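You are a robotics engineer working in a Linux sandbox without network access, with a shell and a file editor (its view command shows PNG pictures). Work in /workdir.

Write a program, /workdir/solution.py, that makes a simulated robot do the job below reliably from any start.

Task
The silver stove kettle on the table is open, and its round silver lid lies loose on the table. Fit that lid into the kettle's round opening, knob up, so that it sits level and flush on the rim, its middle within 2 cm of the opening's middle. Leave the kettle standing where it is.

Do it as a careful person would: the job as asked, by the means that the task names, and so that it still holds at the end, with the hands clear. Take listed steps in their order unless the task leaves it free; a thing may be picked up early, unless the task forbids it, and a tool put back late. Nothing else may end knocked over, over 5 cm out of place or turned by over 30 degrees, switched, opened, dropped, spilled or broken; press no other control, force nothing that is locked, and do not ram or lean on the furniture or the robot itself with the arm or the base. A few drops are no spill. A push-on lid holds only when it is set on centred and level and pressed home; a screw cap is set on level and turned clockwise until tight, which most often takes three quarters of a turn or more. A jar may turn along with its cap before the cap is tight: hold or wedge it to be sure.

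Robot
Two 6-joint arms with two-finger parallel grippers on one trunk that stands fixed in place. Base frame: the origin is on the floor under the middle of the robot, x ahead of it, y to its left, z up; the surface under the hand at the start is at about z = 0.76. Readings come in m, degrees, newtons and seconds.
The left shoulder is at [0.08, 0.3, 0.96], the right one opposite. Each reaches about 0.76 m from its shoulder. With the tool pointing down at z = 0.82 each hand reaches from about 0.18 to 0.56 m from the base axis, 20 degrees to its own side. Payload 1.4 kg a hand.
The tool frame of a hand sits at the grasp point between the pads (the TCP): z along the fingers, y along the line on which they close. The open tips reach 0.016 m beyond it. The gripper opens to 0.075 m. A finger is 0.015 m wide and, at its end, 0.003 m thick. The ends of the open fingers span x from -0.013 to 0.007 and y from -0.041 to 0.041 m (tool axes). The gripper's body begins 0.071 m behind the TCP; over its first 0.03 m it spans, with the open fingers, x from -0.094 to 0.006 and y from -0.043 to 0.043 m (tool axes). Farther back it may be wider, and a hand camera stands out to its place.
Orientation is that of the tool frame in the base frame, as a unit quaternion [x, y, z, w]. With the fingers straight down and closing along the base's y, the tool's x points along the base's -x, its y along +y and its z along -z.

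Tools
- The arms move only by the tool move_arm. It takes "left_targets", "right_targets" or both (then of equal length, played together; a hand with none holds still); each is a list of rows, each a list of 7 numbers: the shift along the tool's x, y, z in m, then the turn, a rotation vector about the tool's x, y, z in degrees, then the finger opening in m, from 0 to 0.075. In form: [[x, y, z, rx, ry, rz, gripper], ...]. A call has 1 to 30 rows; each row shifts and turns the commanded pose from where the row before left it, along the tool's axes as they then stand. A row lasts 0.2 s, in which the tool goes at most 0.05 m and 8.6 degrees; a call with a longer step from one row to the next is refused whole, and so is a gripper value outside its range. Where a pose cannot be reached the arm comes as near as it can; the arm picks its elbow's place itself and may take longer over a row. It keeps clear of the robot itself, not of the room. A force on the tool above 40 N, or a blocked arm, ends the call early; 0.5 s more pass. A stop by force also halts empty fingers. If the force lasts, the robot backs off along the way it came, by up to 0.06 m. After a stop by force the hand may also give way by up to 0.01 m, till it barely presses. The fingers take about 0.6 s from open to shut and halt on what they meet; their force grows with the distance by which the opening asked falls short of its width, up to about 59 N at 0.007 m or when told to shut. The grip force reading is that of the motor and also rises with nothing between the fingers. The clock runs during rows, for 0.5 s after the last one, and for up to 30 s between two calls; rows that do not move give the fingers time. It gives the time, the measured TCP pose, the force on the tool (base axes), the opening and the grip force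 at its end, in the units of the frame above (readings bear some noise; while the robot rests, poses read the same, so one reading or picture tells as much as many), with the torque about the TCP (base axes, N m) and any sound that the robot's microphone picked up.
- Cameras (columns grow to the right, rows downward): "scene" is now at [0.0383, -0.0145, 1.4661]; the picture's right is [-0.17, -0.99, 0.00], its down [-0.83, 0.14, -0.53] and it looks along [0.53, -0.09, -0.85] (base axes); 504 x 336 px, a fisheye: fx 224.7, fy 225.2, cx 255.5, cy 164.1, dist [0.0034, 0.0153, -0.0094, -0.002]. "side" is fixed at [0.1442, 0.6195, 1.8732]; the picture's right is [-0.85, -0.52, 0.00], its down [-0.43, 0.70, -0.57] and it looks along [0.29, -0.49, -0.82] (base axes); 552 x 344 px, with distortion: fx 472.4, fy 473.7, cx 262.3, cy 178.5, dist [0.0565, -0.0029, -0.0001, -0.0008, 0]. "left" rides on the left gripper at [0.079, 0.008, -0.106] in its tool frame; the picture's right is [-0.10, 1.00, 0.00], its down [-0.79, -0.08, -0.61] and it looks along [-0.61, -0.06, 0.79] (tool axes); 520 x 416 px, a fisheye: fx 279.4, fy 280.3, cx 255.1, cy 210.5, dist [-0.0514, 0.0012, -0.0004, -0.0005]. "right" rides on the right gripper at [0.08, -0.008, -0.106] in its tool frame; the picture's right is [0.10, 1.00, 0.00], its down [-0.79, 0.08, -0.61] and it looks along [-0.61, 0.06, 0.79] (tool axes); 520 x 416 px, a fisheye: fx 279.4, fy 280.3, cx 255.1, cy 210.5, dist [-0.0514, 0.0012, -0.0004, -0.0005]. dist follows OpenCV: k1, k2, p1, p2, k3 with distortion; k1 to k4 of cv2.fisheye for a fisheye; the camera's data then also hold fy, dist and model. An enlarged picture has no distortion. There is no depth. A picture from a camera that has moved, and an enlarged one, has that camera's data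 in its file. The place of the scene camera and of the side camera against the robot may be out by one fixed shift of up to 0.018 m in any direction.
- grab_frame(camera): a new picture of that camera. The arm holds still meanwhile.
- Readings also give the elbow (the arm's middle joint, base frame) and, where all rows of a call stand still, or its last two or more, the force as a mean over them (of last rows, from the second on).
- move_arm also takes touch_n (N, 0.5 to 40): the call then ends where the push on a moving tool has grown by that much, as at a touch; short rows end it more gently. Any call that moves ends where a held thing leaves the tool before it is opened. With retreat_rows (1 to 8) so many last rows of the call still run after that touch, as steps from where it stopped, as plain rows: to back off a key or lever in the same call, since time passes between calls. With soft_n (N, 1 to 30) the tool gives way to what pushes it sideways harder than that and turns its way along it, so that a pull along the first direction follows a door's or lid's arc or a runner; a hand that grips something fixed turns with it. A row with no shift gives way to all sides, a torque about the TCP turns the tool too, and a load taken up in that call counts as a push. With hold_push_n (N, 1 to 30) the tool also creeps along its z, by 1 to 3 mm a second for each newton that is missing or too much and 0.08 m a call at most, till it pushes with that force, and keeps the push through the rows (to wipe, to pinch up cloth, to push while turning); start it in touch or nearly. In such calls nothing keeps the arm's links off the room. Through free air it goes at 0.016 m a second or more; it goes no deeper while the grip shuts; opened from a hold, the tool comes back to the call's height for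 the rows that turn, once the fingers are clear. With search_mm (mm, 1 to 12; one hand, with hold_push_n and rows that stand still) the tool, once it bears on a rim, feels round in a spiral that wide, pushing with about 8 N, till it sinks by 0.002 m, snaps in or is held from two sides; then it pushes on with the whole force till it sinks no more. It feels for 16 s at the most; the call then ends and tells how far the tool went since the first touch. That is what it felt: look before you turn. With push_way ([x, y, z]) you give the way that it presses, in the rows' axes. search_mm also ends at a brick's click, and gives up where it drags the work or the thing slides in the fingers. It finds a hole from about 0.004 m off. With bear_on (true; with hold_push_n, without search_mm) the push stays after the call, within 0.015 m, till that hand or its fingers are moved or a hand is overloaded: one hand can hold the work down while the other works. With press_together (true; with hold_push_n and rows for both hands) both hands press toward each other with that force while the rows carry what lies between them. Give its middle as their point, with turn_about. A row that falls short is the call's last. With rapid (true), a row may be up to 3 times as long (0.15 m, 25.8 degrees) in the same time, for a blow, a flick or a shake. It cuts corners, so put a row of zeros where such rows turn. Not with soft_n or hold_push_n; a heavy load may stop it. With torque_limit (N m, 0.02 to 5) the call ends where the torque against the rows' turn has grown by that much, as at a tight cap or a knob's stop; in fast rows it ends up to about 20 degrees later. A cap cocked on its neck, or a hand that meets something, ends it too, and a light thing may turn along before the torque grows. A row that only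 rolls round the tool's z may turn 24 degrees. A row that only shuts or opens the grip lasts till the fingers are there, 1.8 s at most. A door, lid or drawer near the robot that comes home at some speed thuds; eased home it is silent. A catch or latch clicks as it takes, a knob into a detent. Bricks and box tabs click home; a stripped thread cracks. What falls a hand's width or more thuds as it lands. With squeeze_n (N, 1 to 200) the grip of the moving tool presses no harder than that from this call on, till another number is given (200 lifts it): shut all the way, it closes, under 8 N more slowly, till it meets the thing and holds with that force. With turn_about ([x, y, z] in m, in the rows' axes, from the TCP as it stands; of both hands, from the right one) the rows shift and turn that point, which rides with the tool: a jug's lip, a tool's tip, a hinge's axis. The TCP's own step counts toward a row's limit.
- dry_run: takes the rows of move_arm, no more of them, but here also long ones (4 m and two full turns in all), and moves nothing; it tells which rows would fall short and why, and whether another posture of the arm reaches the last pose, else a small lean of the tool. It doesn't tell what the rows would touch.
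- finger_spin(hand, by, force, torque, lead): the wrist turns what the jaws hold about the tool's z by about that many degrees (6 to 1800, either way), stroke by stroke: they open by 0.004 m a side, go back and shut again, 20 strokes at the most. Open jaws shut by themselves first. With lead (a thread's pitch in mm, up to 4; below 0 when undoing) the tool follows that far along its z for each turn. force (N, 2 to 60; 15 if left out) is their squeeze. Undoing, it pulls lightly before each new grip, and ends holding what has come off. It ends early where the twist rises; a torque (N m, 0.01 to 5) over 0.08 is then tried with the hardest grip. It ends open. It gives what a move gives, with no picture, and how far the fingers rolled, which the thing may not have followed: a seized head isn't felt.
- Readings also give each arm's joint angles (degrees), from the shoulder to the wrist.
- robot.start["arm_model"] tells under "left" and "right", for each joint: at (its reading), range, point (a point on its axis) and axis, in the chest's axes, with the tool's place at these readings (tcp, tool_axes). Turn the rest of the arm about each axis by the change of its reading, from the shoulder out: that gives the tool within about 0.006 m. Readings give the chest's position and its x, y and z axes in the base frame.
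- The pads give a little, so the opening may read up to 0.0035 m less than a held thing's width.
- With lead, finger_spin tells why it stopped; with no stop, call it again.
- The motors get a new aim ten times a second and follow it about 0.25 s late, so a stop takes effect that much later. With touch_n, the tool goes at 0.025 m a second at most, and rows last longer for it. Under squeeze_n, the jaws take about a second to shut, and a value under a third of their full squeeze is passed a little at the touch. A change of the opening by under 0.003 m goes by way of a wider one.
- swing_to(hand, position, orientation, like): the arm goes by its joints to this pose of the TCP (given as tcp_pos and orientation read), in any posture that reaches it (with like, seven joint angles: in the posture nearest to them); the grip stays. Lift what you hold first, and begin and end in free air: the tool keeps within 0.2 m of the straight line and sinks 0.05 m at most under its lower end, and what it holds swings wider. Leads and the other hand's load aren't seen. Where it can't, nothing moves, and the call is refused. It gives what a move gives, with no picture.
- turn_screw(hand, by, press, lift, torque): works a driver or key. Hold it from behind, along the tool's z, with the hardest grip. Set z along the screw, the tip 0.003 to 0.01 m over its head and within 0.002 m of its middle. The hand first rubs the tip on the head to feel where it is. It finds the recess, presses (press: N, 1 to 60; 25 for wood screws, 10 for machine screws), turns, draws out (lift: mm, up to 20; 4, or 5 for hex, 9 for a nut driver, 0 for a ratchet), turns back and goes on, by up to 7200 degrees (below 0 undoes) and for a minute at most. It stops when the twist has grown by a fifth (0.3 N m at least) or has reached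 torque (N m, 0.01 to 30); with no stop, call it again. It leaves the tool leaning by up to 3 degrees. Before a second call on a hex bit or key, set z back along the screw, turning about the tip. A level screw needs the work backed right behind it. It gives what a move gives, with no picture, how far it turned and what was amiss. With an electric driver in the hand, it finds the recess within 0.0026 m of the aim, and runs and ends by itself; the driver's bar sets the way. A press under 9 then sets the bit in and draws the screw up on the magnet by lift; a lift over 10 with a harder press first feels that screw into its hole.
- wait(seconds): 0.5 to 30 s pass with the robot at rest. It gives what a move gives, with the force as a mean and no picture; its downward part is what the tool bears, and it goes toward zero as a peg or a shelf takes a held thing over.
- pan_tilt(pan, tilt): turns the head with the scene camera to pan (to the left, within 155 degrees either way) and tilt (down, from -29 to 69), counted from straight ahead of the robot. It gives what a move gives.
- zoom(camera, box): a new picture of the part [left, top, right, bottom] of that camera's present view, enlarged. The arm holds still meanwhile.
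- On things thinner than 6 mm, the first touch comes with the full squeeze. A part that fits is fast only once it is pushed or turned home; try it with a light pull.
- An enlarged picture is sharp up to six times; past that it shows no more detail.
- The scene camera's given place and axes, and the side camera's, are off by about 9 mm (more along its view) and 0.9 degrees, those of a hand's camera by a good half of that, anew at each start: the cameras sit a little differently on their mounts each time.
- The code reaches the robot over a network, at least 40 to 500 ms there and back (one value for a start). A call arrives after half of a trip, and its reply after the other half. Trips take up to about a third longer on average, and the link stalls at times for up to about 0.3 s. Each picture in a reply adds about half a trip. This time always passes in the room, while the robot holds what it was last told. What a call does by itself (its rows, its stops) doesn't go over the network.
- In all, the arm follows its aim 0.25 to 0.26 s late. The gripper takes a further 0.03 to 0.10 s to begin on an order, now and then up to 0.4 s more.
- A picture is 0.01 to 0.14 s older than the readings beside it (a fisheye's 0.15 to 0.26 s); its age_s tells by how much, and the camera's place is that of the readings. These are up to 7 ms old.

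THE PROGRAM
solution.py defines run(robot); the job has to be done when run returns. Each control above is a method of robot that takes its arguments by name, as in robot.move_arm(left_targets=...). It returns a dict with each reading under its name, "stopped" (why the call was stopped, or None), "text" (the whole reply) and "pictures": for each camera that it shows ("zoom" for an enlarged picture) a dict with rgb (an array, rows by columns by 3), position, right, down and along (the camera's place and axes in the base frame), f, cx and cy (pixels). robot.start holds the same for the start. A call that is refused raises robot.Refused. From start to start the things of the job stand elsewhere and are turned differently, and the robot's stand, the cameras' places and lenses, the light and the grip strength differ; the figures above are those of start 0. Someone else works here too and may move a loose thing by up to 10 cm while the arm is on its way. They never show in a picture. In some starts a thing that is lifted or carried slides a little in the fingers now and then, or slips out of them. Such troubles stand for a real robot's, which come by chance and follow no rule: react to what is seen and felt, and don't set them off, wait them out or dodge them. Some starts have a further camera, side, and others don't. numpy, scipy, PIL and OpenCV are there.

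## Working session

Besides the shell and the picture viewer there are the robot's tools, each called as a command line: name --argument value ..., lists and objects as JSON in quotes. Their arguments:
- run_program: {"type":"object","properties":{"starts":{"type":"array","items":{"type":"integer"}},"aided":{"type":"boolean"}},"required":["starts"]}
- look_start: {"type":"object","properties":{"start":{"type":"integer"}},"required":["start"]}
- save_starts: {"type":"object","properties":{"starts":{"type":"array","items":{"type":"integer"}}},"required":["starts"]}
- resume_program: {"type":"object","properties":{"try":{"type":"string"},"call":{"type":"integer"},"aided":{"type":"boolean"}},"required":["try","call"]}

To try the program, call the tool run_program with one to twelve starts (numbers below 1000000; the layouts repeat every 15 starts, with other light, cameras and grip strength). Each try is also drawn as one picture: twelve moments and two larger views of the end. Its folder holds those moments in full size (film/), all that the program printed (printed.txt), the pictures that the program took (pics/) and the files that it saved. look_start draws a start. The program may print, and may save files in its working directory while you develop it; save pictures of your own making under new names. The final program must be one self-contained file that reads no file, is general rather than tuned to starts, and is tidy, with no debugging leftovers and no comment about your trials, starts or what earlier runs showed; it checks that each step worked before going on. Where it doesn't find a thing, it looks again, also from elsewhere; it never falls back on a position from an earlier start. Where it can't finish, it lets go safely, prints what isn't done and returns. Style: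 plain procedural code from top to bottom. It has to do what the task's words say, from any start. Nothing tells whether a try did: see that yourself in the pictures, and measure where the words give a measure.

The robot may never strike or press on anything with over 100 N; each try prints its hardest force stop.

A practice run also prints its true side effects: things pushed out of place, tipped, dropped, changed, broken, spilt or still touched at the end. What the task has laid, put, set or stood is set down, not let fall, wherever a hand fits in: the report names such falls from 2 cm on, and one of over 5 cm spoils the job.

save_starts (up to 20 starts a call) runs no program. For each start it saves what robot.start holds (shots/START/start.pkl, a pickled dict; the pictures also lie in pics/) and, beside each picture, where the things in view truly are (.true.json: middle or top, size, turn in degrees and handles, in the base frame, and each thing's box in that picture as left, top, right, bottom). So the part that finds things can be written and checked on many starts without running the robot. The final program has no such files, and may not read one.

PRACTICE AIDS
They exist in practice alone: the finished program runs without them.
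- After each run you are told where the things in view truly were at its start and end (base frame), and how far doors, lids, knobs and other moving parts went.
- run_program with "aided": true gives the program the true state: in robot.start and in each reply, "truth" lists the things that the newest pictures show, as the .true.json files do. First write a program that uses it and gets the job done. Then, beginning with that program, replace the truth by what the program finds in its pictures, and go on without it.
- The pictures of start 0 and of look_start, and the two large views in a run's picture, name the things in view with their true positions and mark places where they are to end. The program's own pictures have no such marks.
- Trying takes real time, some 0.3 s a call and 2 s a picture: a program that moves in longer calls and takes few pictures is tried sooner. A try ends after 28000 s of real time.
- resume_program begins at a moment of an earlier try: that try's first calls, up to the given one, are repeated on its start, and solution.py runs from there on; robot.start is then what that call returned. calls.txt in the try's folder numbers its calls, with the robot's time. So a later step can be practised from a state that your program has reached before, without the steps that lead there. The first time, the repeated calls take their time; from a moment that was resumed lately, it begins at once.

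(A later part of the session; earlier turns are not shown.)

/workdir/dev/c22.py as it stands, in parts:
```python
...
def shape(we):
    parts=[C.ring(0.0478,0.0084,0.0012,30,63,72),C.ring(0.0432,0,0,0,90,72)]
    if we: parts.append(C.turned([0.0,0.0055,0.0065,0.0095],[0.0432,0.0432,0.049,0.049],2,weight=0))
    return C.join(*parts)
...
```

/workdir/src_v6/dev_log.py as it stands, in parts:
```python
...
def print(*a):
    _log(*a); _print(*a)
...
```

```bash
cd /workdir; python3 - <<'E'
import numpy as np
R={56:(.571,.283,.587,.283,-175),57:(.565,.115,.581,.111,161),58:(.501,.276,.517,.276,175),59:(.588,.189,.604,.189,175),60:(.634,.185,.618,.187,-8),61:(.543,.193,.53,.203,-32),62:(.589,.076,.588,.092,-82),63:(.512,-.004,.516,-.02,99),64:(.495,.167,.511,.164,167),65:(.476,.073,.483,.089,-110),66:(.497,.278,.503,.262,108),67:(.463,.297,.46,.28,81)}
for k,(x,y,a,b,t) in R.items():
    t=np.radians(t); print(k,'%.1f mm off the opening axis'%(1000*np.hypot(x-a-.0165*np.cos(t),y-b-.0165*np.sin(t))))
E
python3 - <<'E'
import cv2,numpy as np
im=cv2.imread('/workdir/runs/060_start65/film.png'); print(im.shape)
E
ls runs/060_start65 runs/060_start65/film
```

```text
56 1.5 mm off the opening axis
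57 1.4 mm off the opening axis
58 1.5 mm off the opening axis
59 1.5 mm off the opening axis
60 0.5 mm off the opening axis
61 1.6 mm off the opening axis
62 1.3 mm off the opening axis
63 1.4 mm off the opening axis
64 0.7 mm off the opening axis
65 1.4 mm off the opening axis
66 1.0 mm off the opening axis
67 0.8 mm off the opening axis
(1000, 1280, 3)
runs/060_start65:
calls.txt
film
film.png
pics
printed.txt
solution.py

runs/060_start65/film:
00_0s.png
01_17s.png
02_31s.png
03_51s.png
04_66s.png
05_79s.png
06_91s.png
07_104s.png
08_129s.png
09_153s.png
10_172s.png
11_197s.png
```

View /workdir/runs/060_start65/film.png

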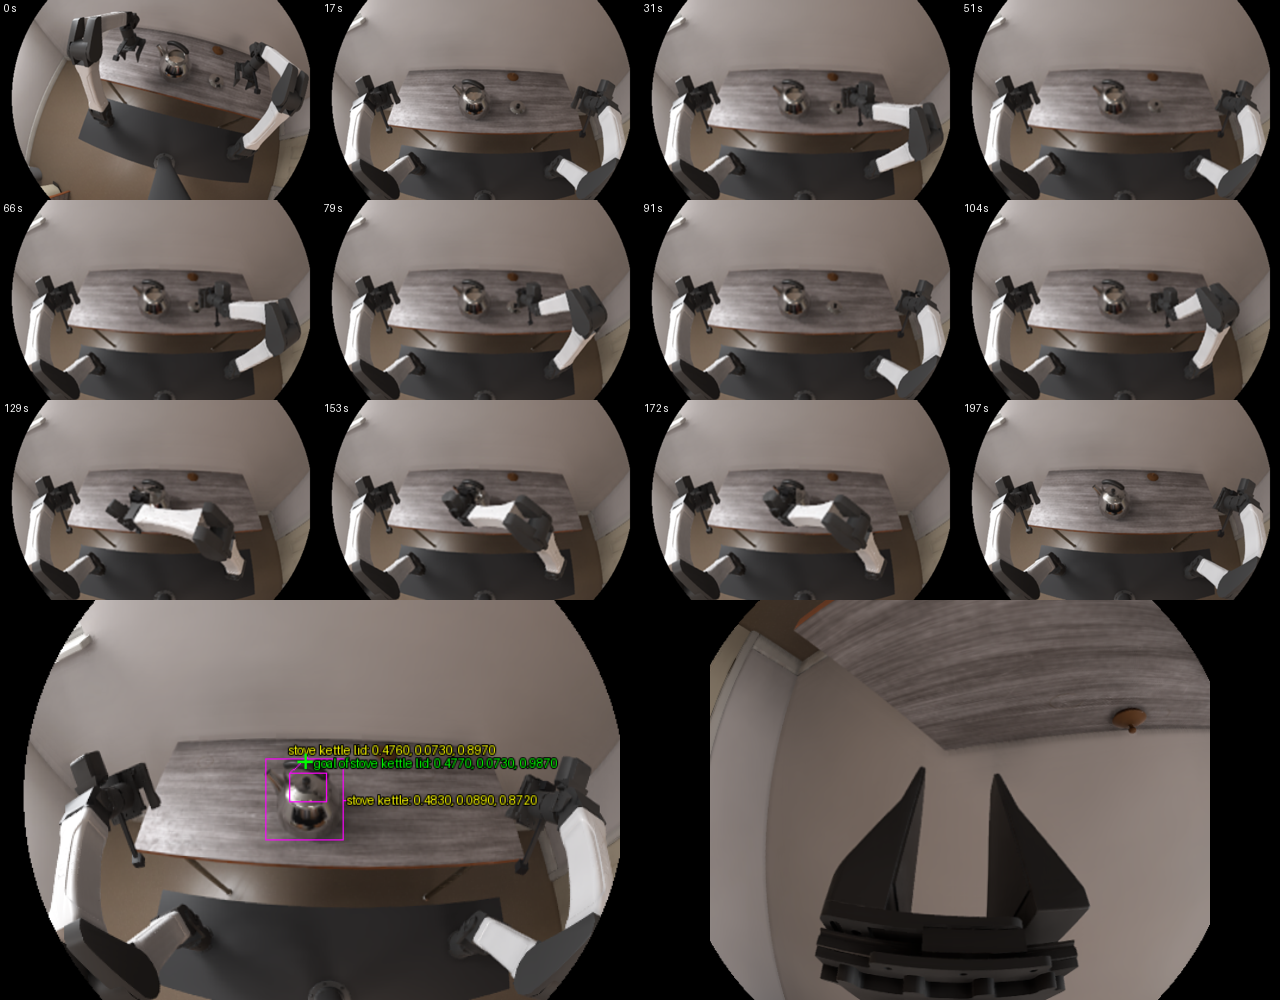

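```bash
cd /workdir; cat > dev/ends.py <<'E'
import sys,glob,cv2,numpy as np
ims=[]
for d in sorted(glob.glob(f'/workdir/runs/{sys.argv[1]}_start*')):
    f=sorted(glob.glob(d+'/pics/*zoom*.png'))[-1]
    im=cv2.imread(f); im=cv2.resize(im,None,fx=380/max(im.shape),fy=380/max(im.shape))
    im=(255*(im/255)**0.75).astype(np.uint8)
    c=np.zeros((380,380,3),np.uint8); c[:im.shape[0],:im.shape[1]]=im[::-1,::-1]
    cv2.putText(c,d.split('_')[-1],(5,18),0,0.6,(0,0,255),2); ims.append(c)
cv2.imwrite('/workdir/v/ends.png',np.vstack([np.hstack(ims[i:i+4]) for i in range(0,12,4)]))
E
python3 dev/ends.py 060; cp v/ends.png v/ends060.png
```

```text
(no output)
```

View /workdir/v/ends060.png

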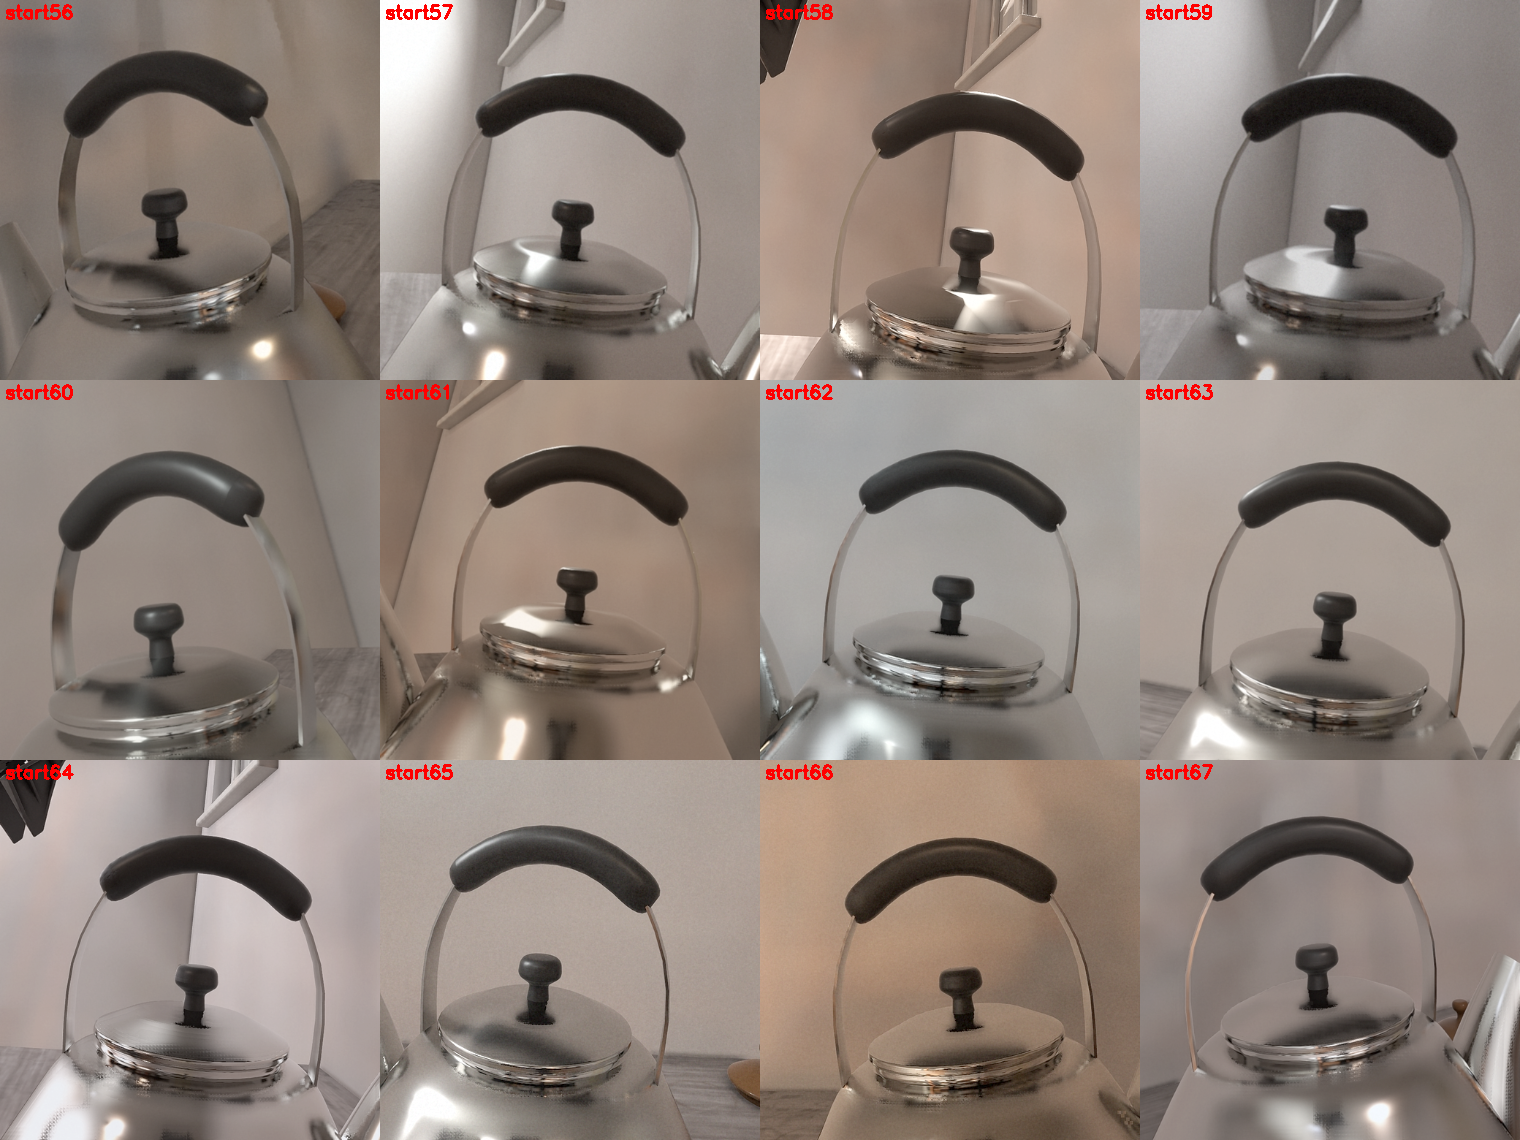

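run_program --starts '[68,69,70,1001,2002,3003,4004,5005,6006,7007,8008,9009]'

```text
start 68: the program ran to its end; ended at 171 s after 91 calls; force stops 0; side effects: none; picture: runs/061_start68/film.png
truly, at the start (base frame, m): stove kettle lid middle [0.415, 0.027, 0.778], turned -87.0 degrees; stove kettle middle [0.559, 0.211, 0.872], turned -173.0 degrees; teapot lid middle [0.69, -0.021, 0.78], turned 90.0 degrees
truly, at the end (base frame, m): stove kettle lid middle [0.543, 0.208, 0.897], turned -46.0 degrees; stove kettle middle [0.559, 0.211, 0.872], turned -173.0 degrees
Done: the lid sits flush on the kettle.

start 69: the program ran to its end; ended at 182 s after 103 calls; force stops 0; side effects: none; picture: runs/061_start69/film.png
truly, at the start (base frame, m): stove kettle lid middle [0.503, -0.072, 0.778], turned 41.0 degrees; stove kettle middle [0.527, 0.219, 0.872], turned 65.0 degrees; teapot lid middle [0.74, -0.107, 0.78], turned 90.0 degrees
truly, at the end (base frame, m): stove kettle lid middle [0.533, 0.234, 0.897], turned -8.0 degrees; stove kettle middle [0.527, 0.219, 0.872], turned 66.0 degrees
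Setback: the lid slipped out of the fingers.
Done: the lid sits flush on the kettle.

start 70: the program ran to its end; ended at 212 s after 105 calls; force stops 0; side effects: none; picture: runs/061_start70/film.png
truly, at the start (base frame, m): stove kettle lid middle [0.442, -0.105, 0.778], turned 11.0 degrees; stove kettle middle [0.454, 0.176, 0.872], turned 86.0 degrees; teapot lid middle [0.697, -0.14, 0.78], turned 90.0 degrees
truly, at the end (base frame, m): stove kettle lid middle [0.454, 0.192, 0.897], turned -61.0 degrees; stove kettle middle [0.454, 0.176, 0.872], turned 86.0 degrees
Setback: the lid slipped out of the fingers.
Done: the lid sits flush on the kettle.

start 1001: the program ran to its end; ended at 164 s after 80 calls; force stops 0; side effects: none; picture: runs/061_start1001/film.png
truly, at the start (base frame, m): stove kettle lid middle [0.506, 0.077, 0.778], turned 86.0 degrees; stove kettle middle [0.588, 0.283, 0.872], turned -175.0 degrees; teapot lid middle [0.64, 0.004, 0.78], turned 90.0 degrees
truly, at the end (base frame, m): stove kettle lid middle [0.57, 0.282, 0.897], turned 41.0 degrees; stove kettle middle [0.587, 0.283, 0.872], turned -175.0 degrees
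Done: the lid sits flush on the kettle.

start 2002: the program ran to its end; ended at 221 s after 120 calls; force stops 0; side effects: none; picture: runs/061_start2002/film.png
truly, at the start (base frame, m): stove kettle lid middle [0.462, 0.064, 0.778], turned -87.0 degrees; stove kettle middle [0.46, 0.28, 0.872], turned 81.0 degrees
truly, at the end (base frame, m): stove kettle lid middle [0.462, 0.297, 0.897], turned 153.0 degrees; stove kettle middle [0.46, 0.28, 0.872], turned 81.0 degrees
Setback: the lid slipped out of the fingers.
Setback: the lid slipped out of the fingers.
Done: the lid sits flush on the kettle.

start 3003: the program ran to its end; ended at 132 s after 80 calls; force stops 0; side effects: none; picture: runs/061_start3003/film.png
truly, at the start (base frame, m): stove kettle lid middle [0.426, -0.263, 0.778], turned 33.0 degrees; stove kettle middle [0.516, -0.02, 0.872], turned 99.0 degrees; teapot lid middle [0.669, -0.24, 0.78], turned 90.0 degrees
truly, at the end (base frame, m): stove kettle lid middle [0.512, -0.004, 0.897], turned 67.0 degrees; stove kettle middle [0.516, -0.02, 0.872], turned 99.0 degrees
Done: the lid sits flush on the kettle.

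start 4004: the program ran to its end; ended at 161 s after 87 calls; force stops 0; side effects: none; picture: runs/061_start4004/film.png
truly, at the start (base frame, m): stove kettle lid middle [0.444, -0.003, 0.778], turned 142.0 degrees; stove kettle middle [0.605, 0.189, 0.872], turned 175.0 degrees; teapot lid middle [0.64, -0.1, 0.78], turned 90.0 degrees
truly, at the end (base frame, m): stove kettle lid middle [0.588, 0.189, 0.897], turned 179.0 degrees; stove kettle middle [0.604, 0.189, 0.872], turned 175.0 degrees
Done: the lid sits flush on the kettle.

start 5005: the program ran to its end; ended at 142 s after 87 calls; force stops 0; side effects: none; picture: runs/061_start5005/film.png
truly, at the start (base frame, m): stove kettle lid middle [0.442, -0.105, 0.778], turned 11.0 degrees; stove kettle middle [0.454, 0.176, 0.872], turned 86.0 degrees; teapot lid middle [0.697, -0.14, 0.78], turned 90.0 degrees
truly, at the end (base frame, m): stove kettle lid middle [0.454, 0.193, 0.897], turned -16.0 degrees; stove kettle middle [0.454, 0.176, 0.872], turned 86.0 degrees
Done: the lid sits flush on the kettle.

start 6006: the program ran to its end; ended at 189 s after 88 calls; force stops 0; side effects: none; picture: runs/061_start6006/film.png
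truly, at the start (base frame, m): stove kettle lid middle [0.589, -0.074, 0.778], turned 168.0 degrees; stove kettle middle [0.503, 0.262, 0.872], turned 108.0 degrees; teapot lid middle [0.74, -0.031, 0.78], turned 90.0 degrees
truly, at the end (base frame, m): stove kettle lid middle [0.497, 0.277, 0.897], turned -139.0 degrees; stove kettle middle [0.503, 0.262, 0.872], turned 108.0 degrees
Setback: the lid slipped out of the fingers.
Done: the lid sits flush on the kettle.

start 7007: the program ran to its end; ended at 147 s after 85 calls; force stops 0; side effects: none; picture: runs/061_start7007/film.png
truly, at the start (base frame, m): stove kettle lid middle [0.423, -0.201, 0.778], turned 3.0 degrees; stove kettle middle [0.588, 0.092, 0.872], turned -82.0 degrees; teapot lid middle [0.589, -0.24, 0.78], turned 90.0 degrees
truly, at the end (base frame, m): stove kettle lid middle [0.589, 0.076, 0.897], turned 11.0 degrees; stove kettle middle [0.588, 0.092, 0.872], turned -82.0 degrees; teapot lid middle [0.589, -0.24, 0.78], turned 90.0 degrees
Done: the lid sits flush on the kettle.

start 8008: the program ran to its end; ended at 130 s after 75 calls; force stops 0; side effects: none; picture: runs/061_start8008/film.png
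truly, at the start (base frame, m): stove kettle lid middle [0.513, -0.02, 0.778], turned 46.0 degrees; stove kettle middle [0.518, 0.276, 0.872], turned 175.0 degrees
truly, at the end (base frame, m): stove kettle lid middle [0.5, 0.276, 0.897], turned 87.0 degrees; stove kettle middle [0.517, 0.275, 0.872], turned 175.0 degrees
Done: the lid sits flush on the kettle.

start 9009: the program ran to its end; ended at 123 s after 72 calls; force stops 0; side effects: none; picture: runs/061_start9009/film.png
truly, at the start (base frame, m): stove kettle lid middle [0.503, -0.072, 0.778], turned 41.0 degrees; stove kettle middle [0.527, 0.219, 0.872], turned 65.0 degrees; teapot lid middle [0.74, -0.107, 0.78], turned 90.0 degrees
truly, at the end (base frame, m): stove kettle lid middle [0.533, 0.235, 0.897], turned 56.0 degrees; stove kettle middle [0.527, 0.219, 0.872], turned 66.0 degrees
Done: the lid sits flush on the kettle.
```

```bash
cd /workdir; python3 dev/ends.py 061; cmp solution.py runs/061_start9009/solution.py && cmp solution.py runs/060_start56/solution.py && echo same; python3 - <<'E'
import numpy as np
R={68:(.543,.208,.559,.211,-173),69:(.533,.234,.527,.219,66),70:(.454,.192,.454,.176,86),1001:(.57,.282,.587,.283,-175),2002:(.462,.297,.46,.28,81),3003:(.512,-.004,.516,-.02,99),4004:(.588,.189,.604,.189,175),5005:(.454,.193,.454,.176,86),6006:(.497,.277,.503,.262,108),7007:(.589,.076,.588,.092,-82),8008:(.5,.276,.517,.275,175),9009:(.533,.235,.527,.219,66)}
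print([round(1000*float(np.hypot(x-a-.0165*np.cos(np.radians(t)),y-b-.0165*np.sin(np.radians(t)))),1) for x,y,a,b,t in R.values()])
E
grep -c Setback runs/06[01]_*/printed.txt | grep -v ":0"; grep -n "#" solution.py | cut -c1-130
```

```text
same
[1.1, 0.7, 1.2, 0.7, 0.9, 1.4, 1.5, 1.3, 1.1, 1.3, 0.7, 1.2]
runs/060_start58/printed.txt:1
runs/060_start65/printed.txt:2
runs/060_start66/printed.txt:1
runs/061_start2002/printed.txt:2
runs/061_start6006/printed.txt:1
runs/061_start69/printed.txt:1
runs/061_start70/printed.txt:1
15:TABLE = 0.76  # lengths are in metres
20:GRASP = np.array([-0.001, 0.0, 0.005])  # the knob's place between the pads, in tool axes
24:SAG = np.radians([0.0, 1.2, 1.5, 1.8, 0.0, 0.0])  # true joint angles less their readings
25:FRICTION = np.radians([0.27, 0.42, 0.4, 0.42, 0.33, 0.3])  # how far a moving joint trails its aim
32:# ---------------------------------------------------------------- geometry (a pose is a place and a rotation matrix)
91:# ---------------------------------------------------------------- shapes
170:    ring(0.0449, 0.1241, 0.0015, 135, 45, 64, dark=-1),  # rim, from inside
175:    ring(0.0447, RIM_HEIGHT, 0, 180, 90, 64, weight=1.5),  # opening
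176:    ring(0.0965, 0.0054, 0.004, -45, 45, 64, weight=0.5),  # foot
177:    ring(0.0895, 0.0324, 0.01, 10, 12, 64, weight=0.5),  # belly
178:    turned([0.045, 0.075, 0.102], [0.0994, 0.087, 0.0697], 10, weight=0.3))  # shoulder
180:    ring(0.0073, 0.034, 0.003, 70, 40, 16, dark=1),  # knob
183:    ring(0.0478, 0.0084, 0.0012, 0, 60, 96),  # edge
188:    ring(0.0061, 0.0311, 0.0055, 40, 50, 32, dark=1, weight=1.5),  # knob
189:    ring(0.0478, 0.0084, 0.0012, 0, 90, 72))  # edge
191:    ring(0.0478, 0.0084, 0.0012, 30, 63, 72),  # edge
192:    ring(0.0432, 0, 0, 0, 90, 72),  # flange
193:    turned([0.0078, 0.009], [0.049, 0.049], 5, weight=5),  # their two ends, which no straight line can mimic
197:OVERTURNED = 0.035 * UP, turn(np.radians(215) * ACROSS)  # how the lid rests on its knob and its edge
204:# ---------------------------------------------------------------- matching shapes to pictures
348:# ---------------------------------------------------------------- the arms
499:# ---------------------------------------------------------------- planning
501:# Balls that enclose things, as x, y, z and radius in their own axes.
513:DECK_FRONT, DECK_TOP = 0.16, 0.89  # the robot's own base
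680:# ---------------------------------------------------------------- looking
881:# ---------------------------------------------------------------- the steps of the job
```

View /workdir/v/ends.png

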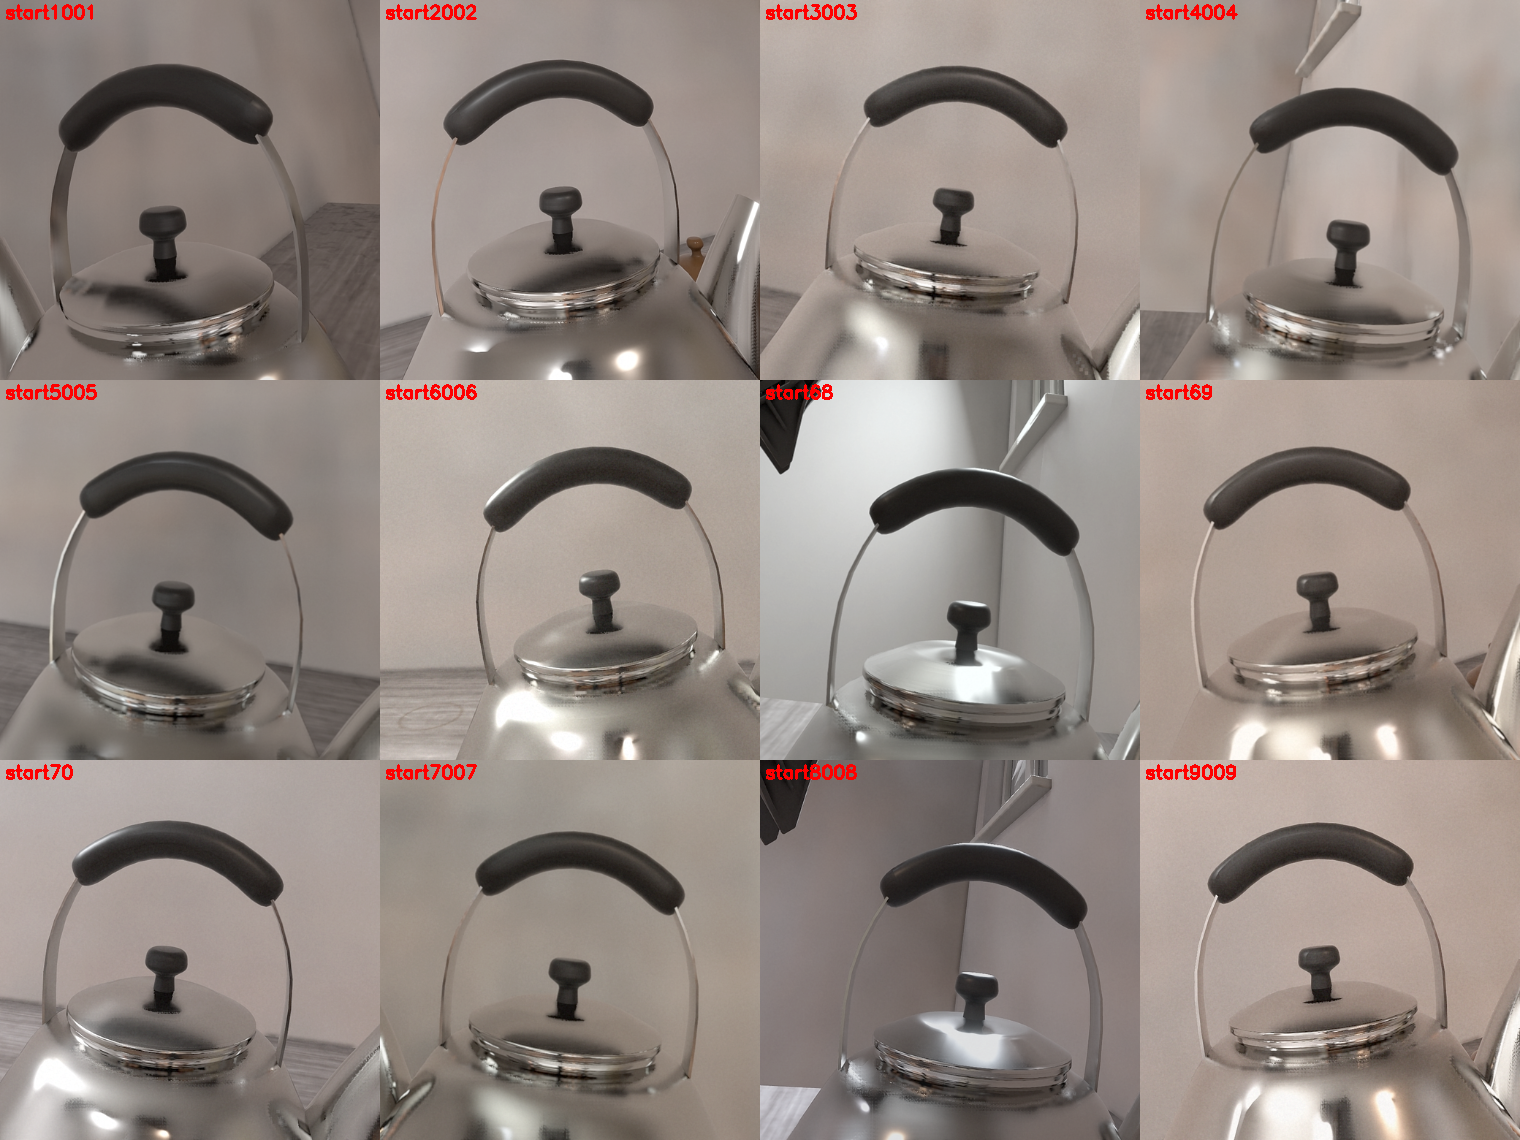

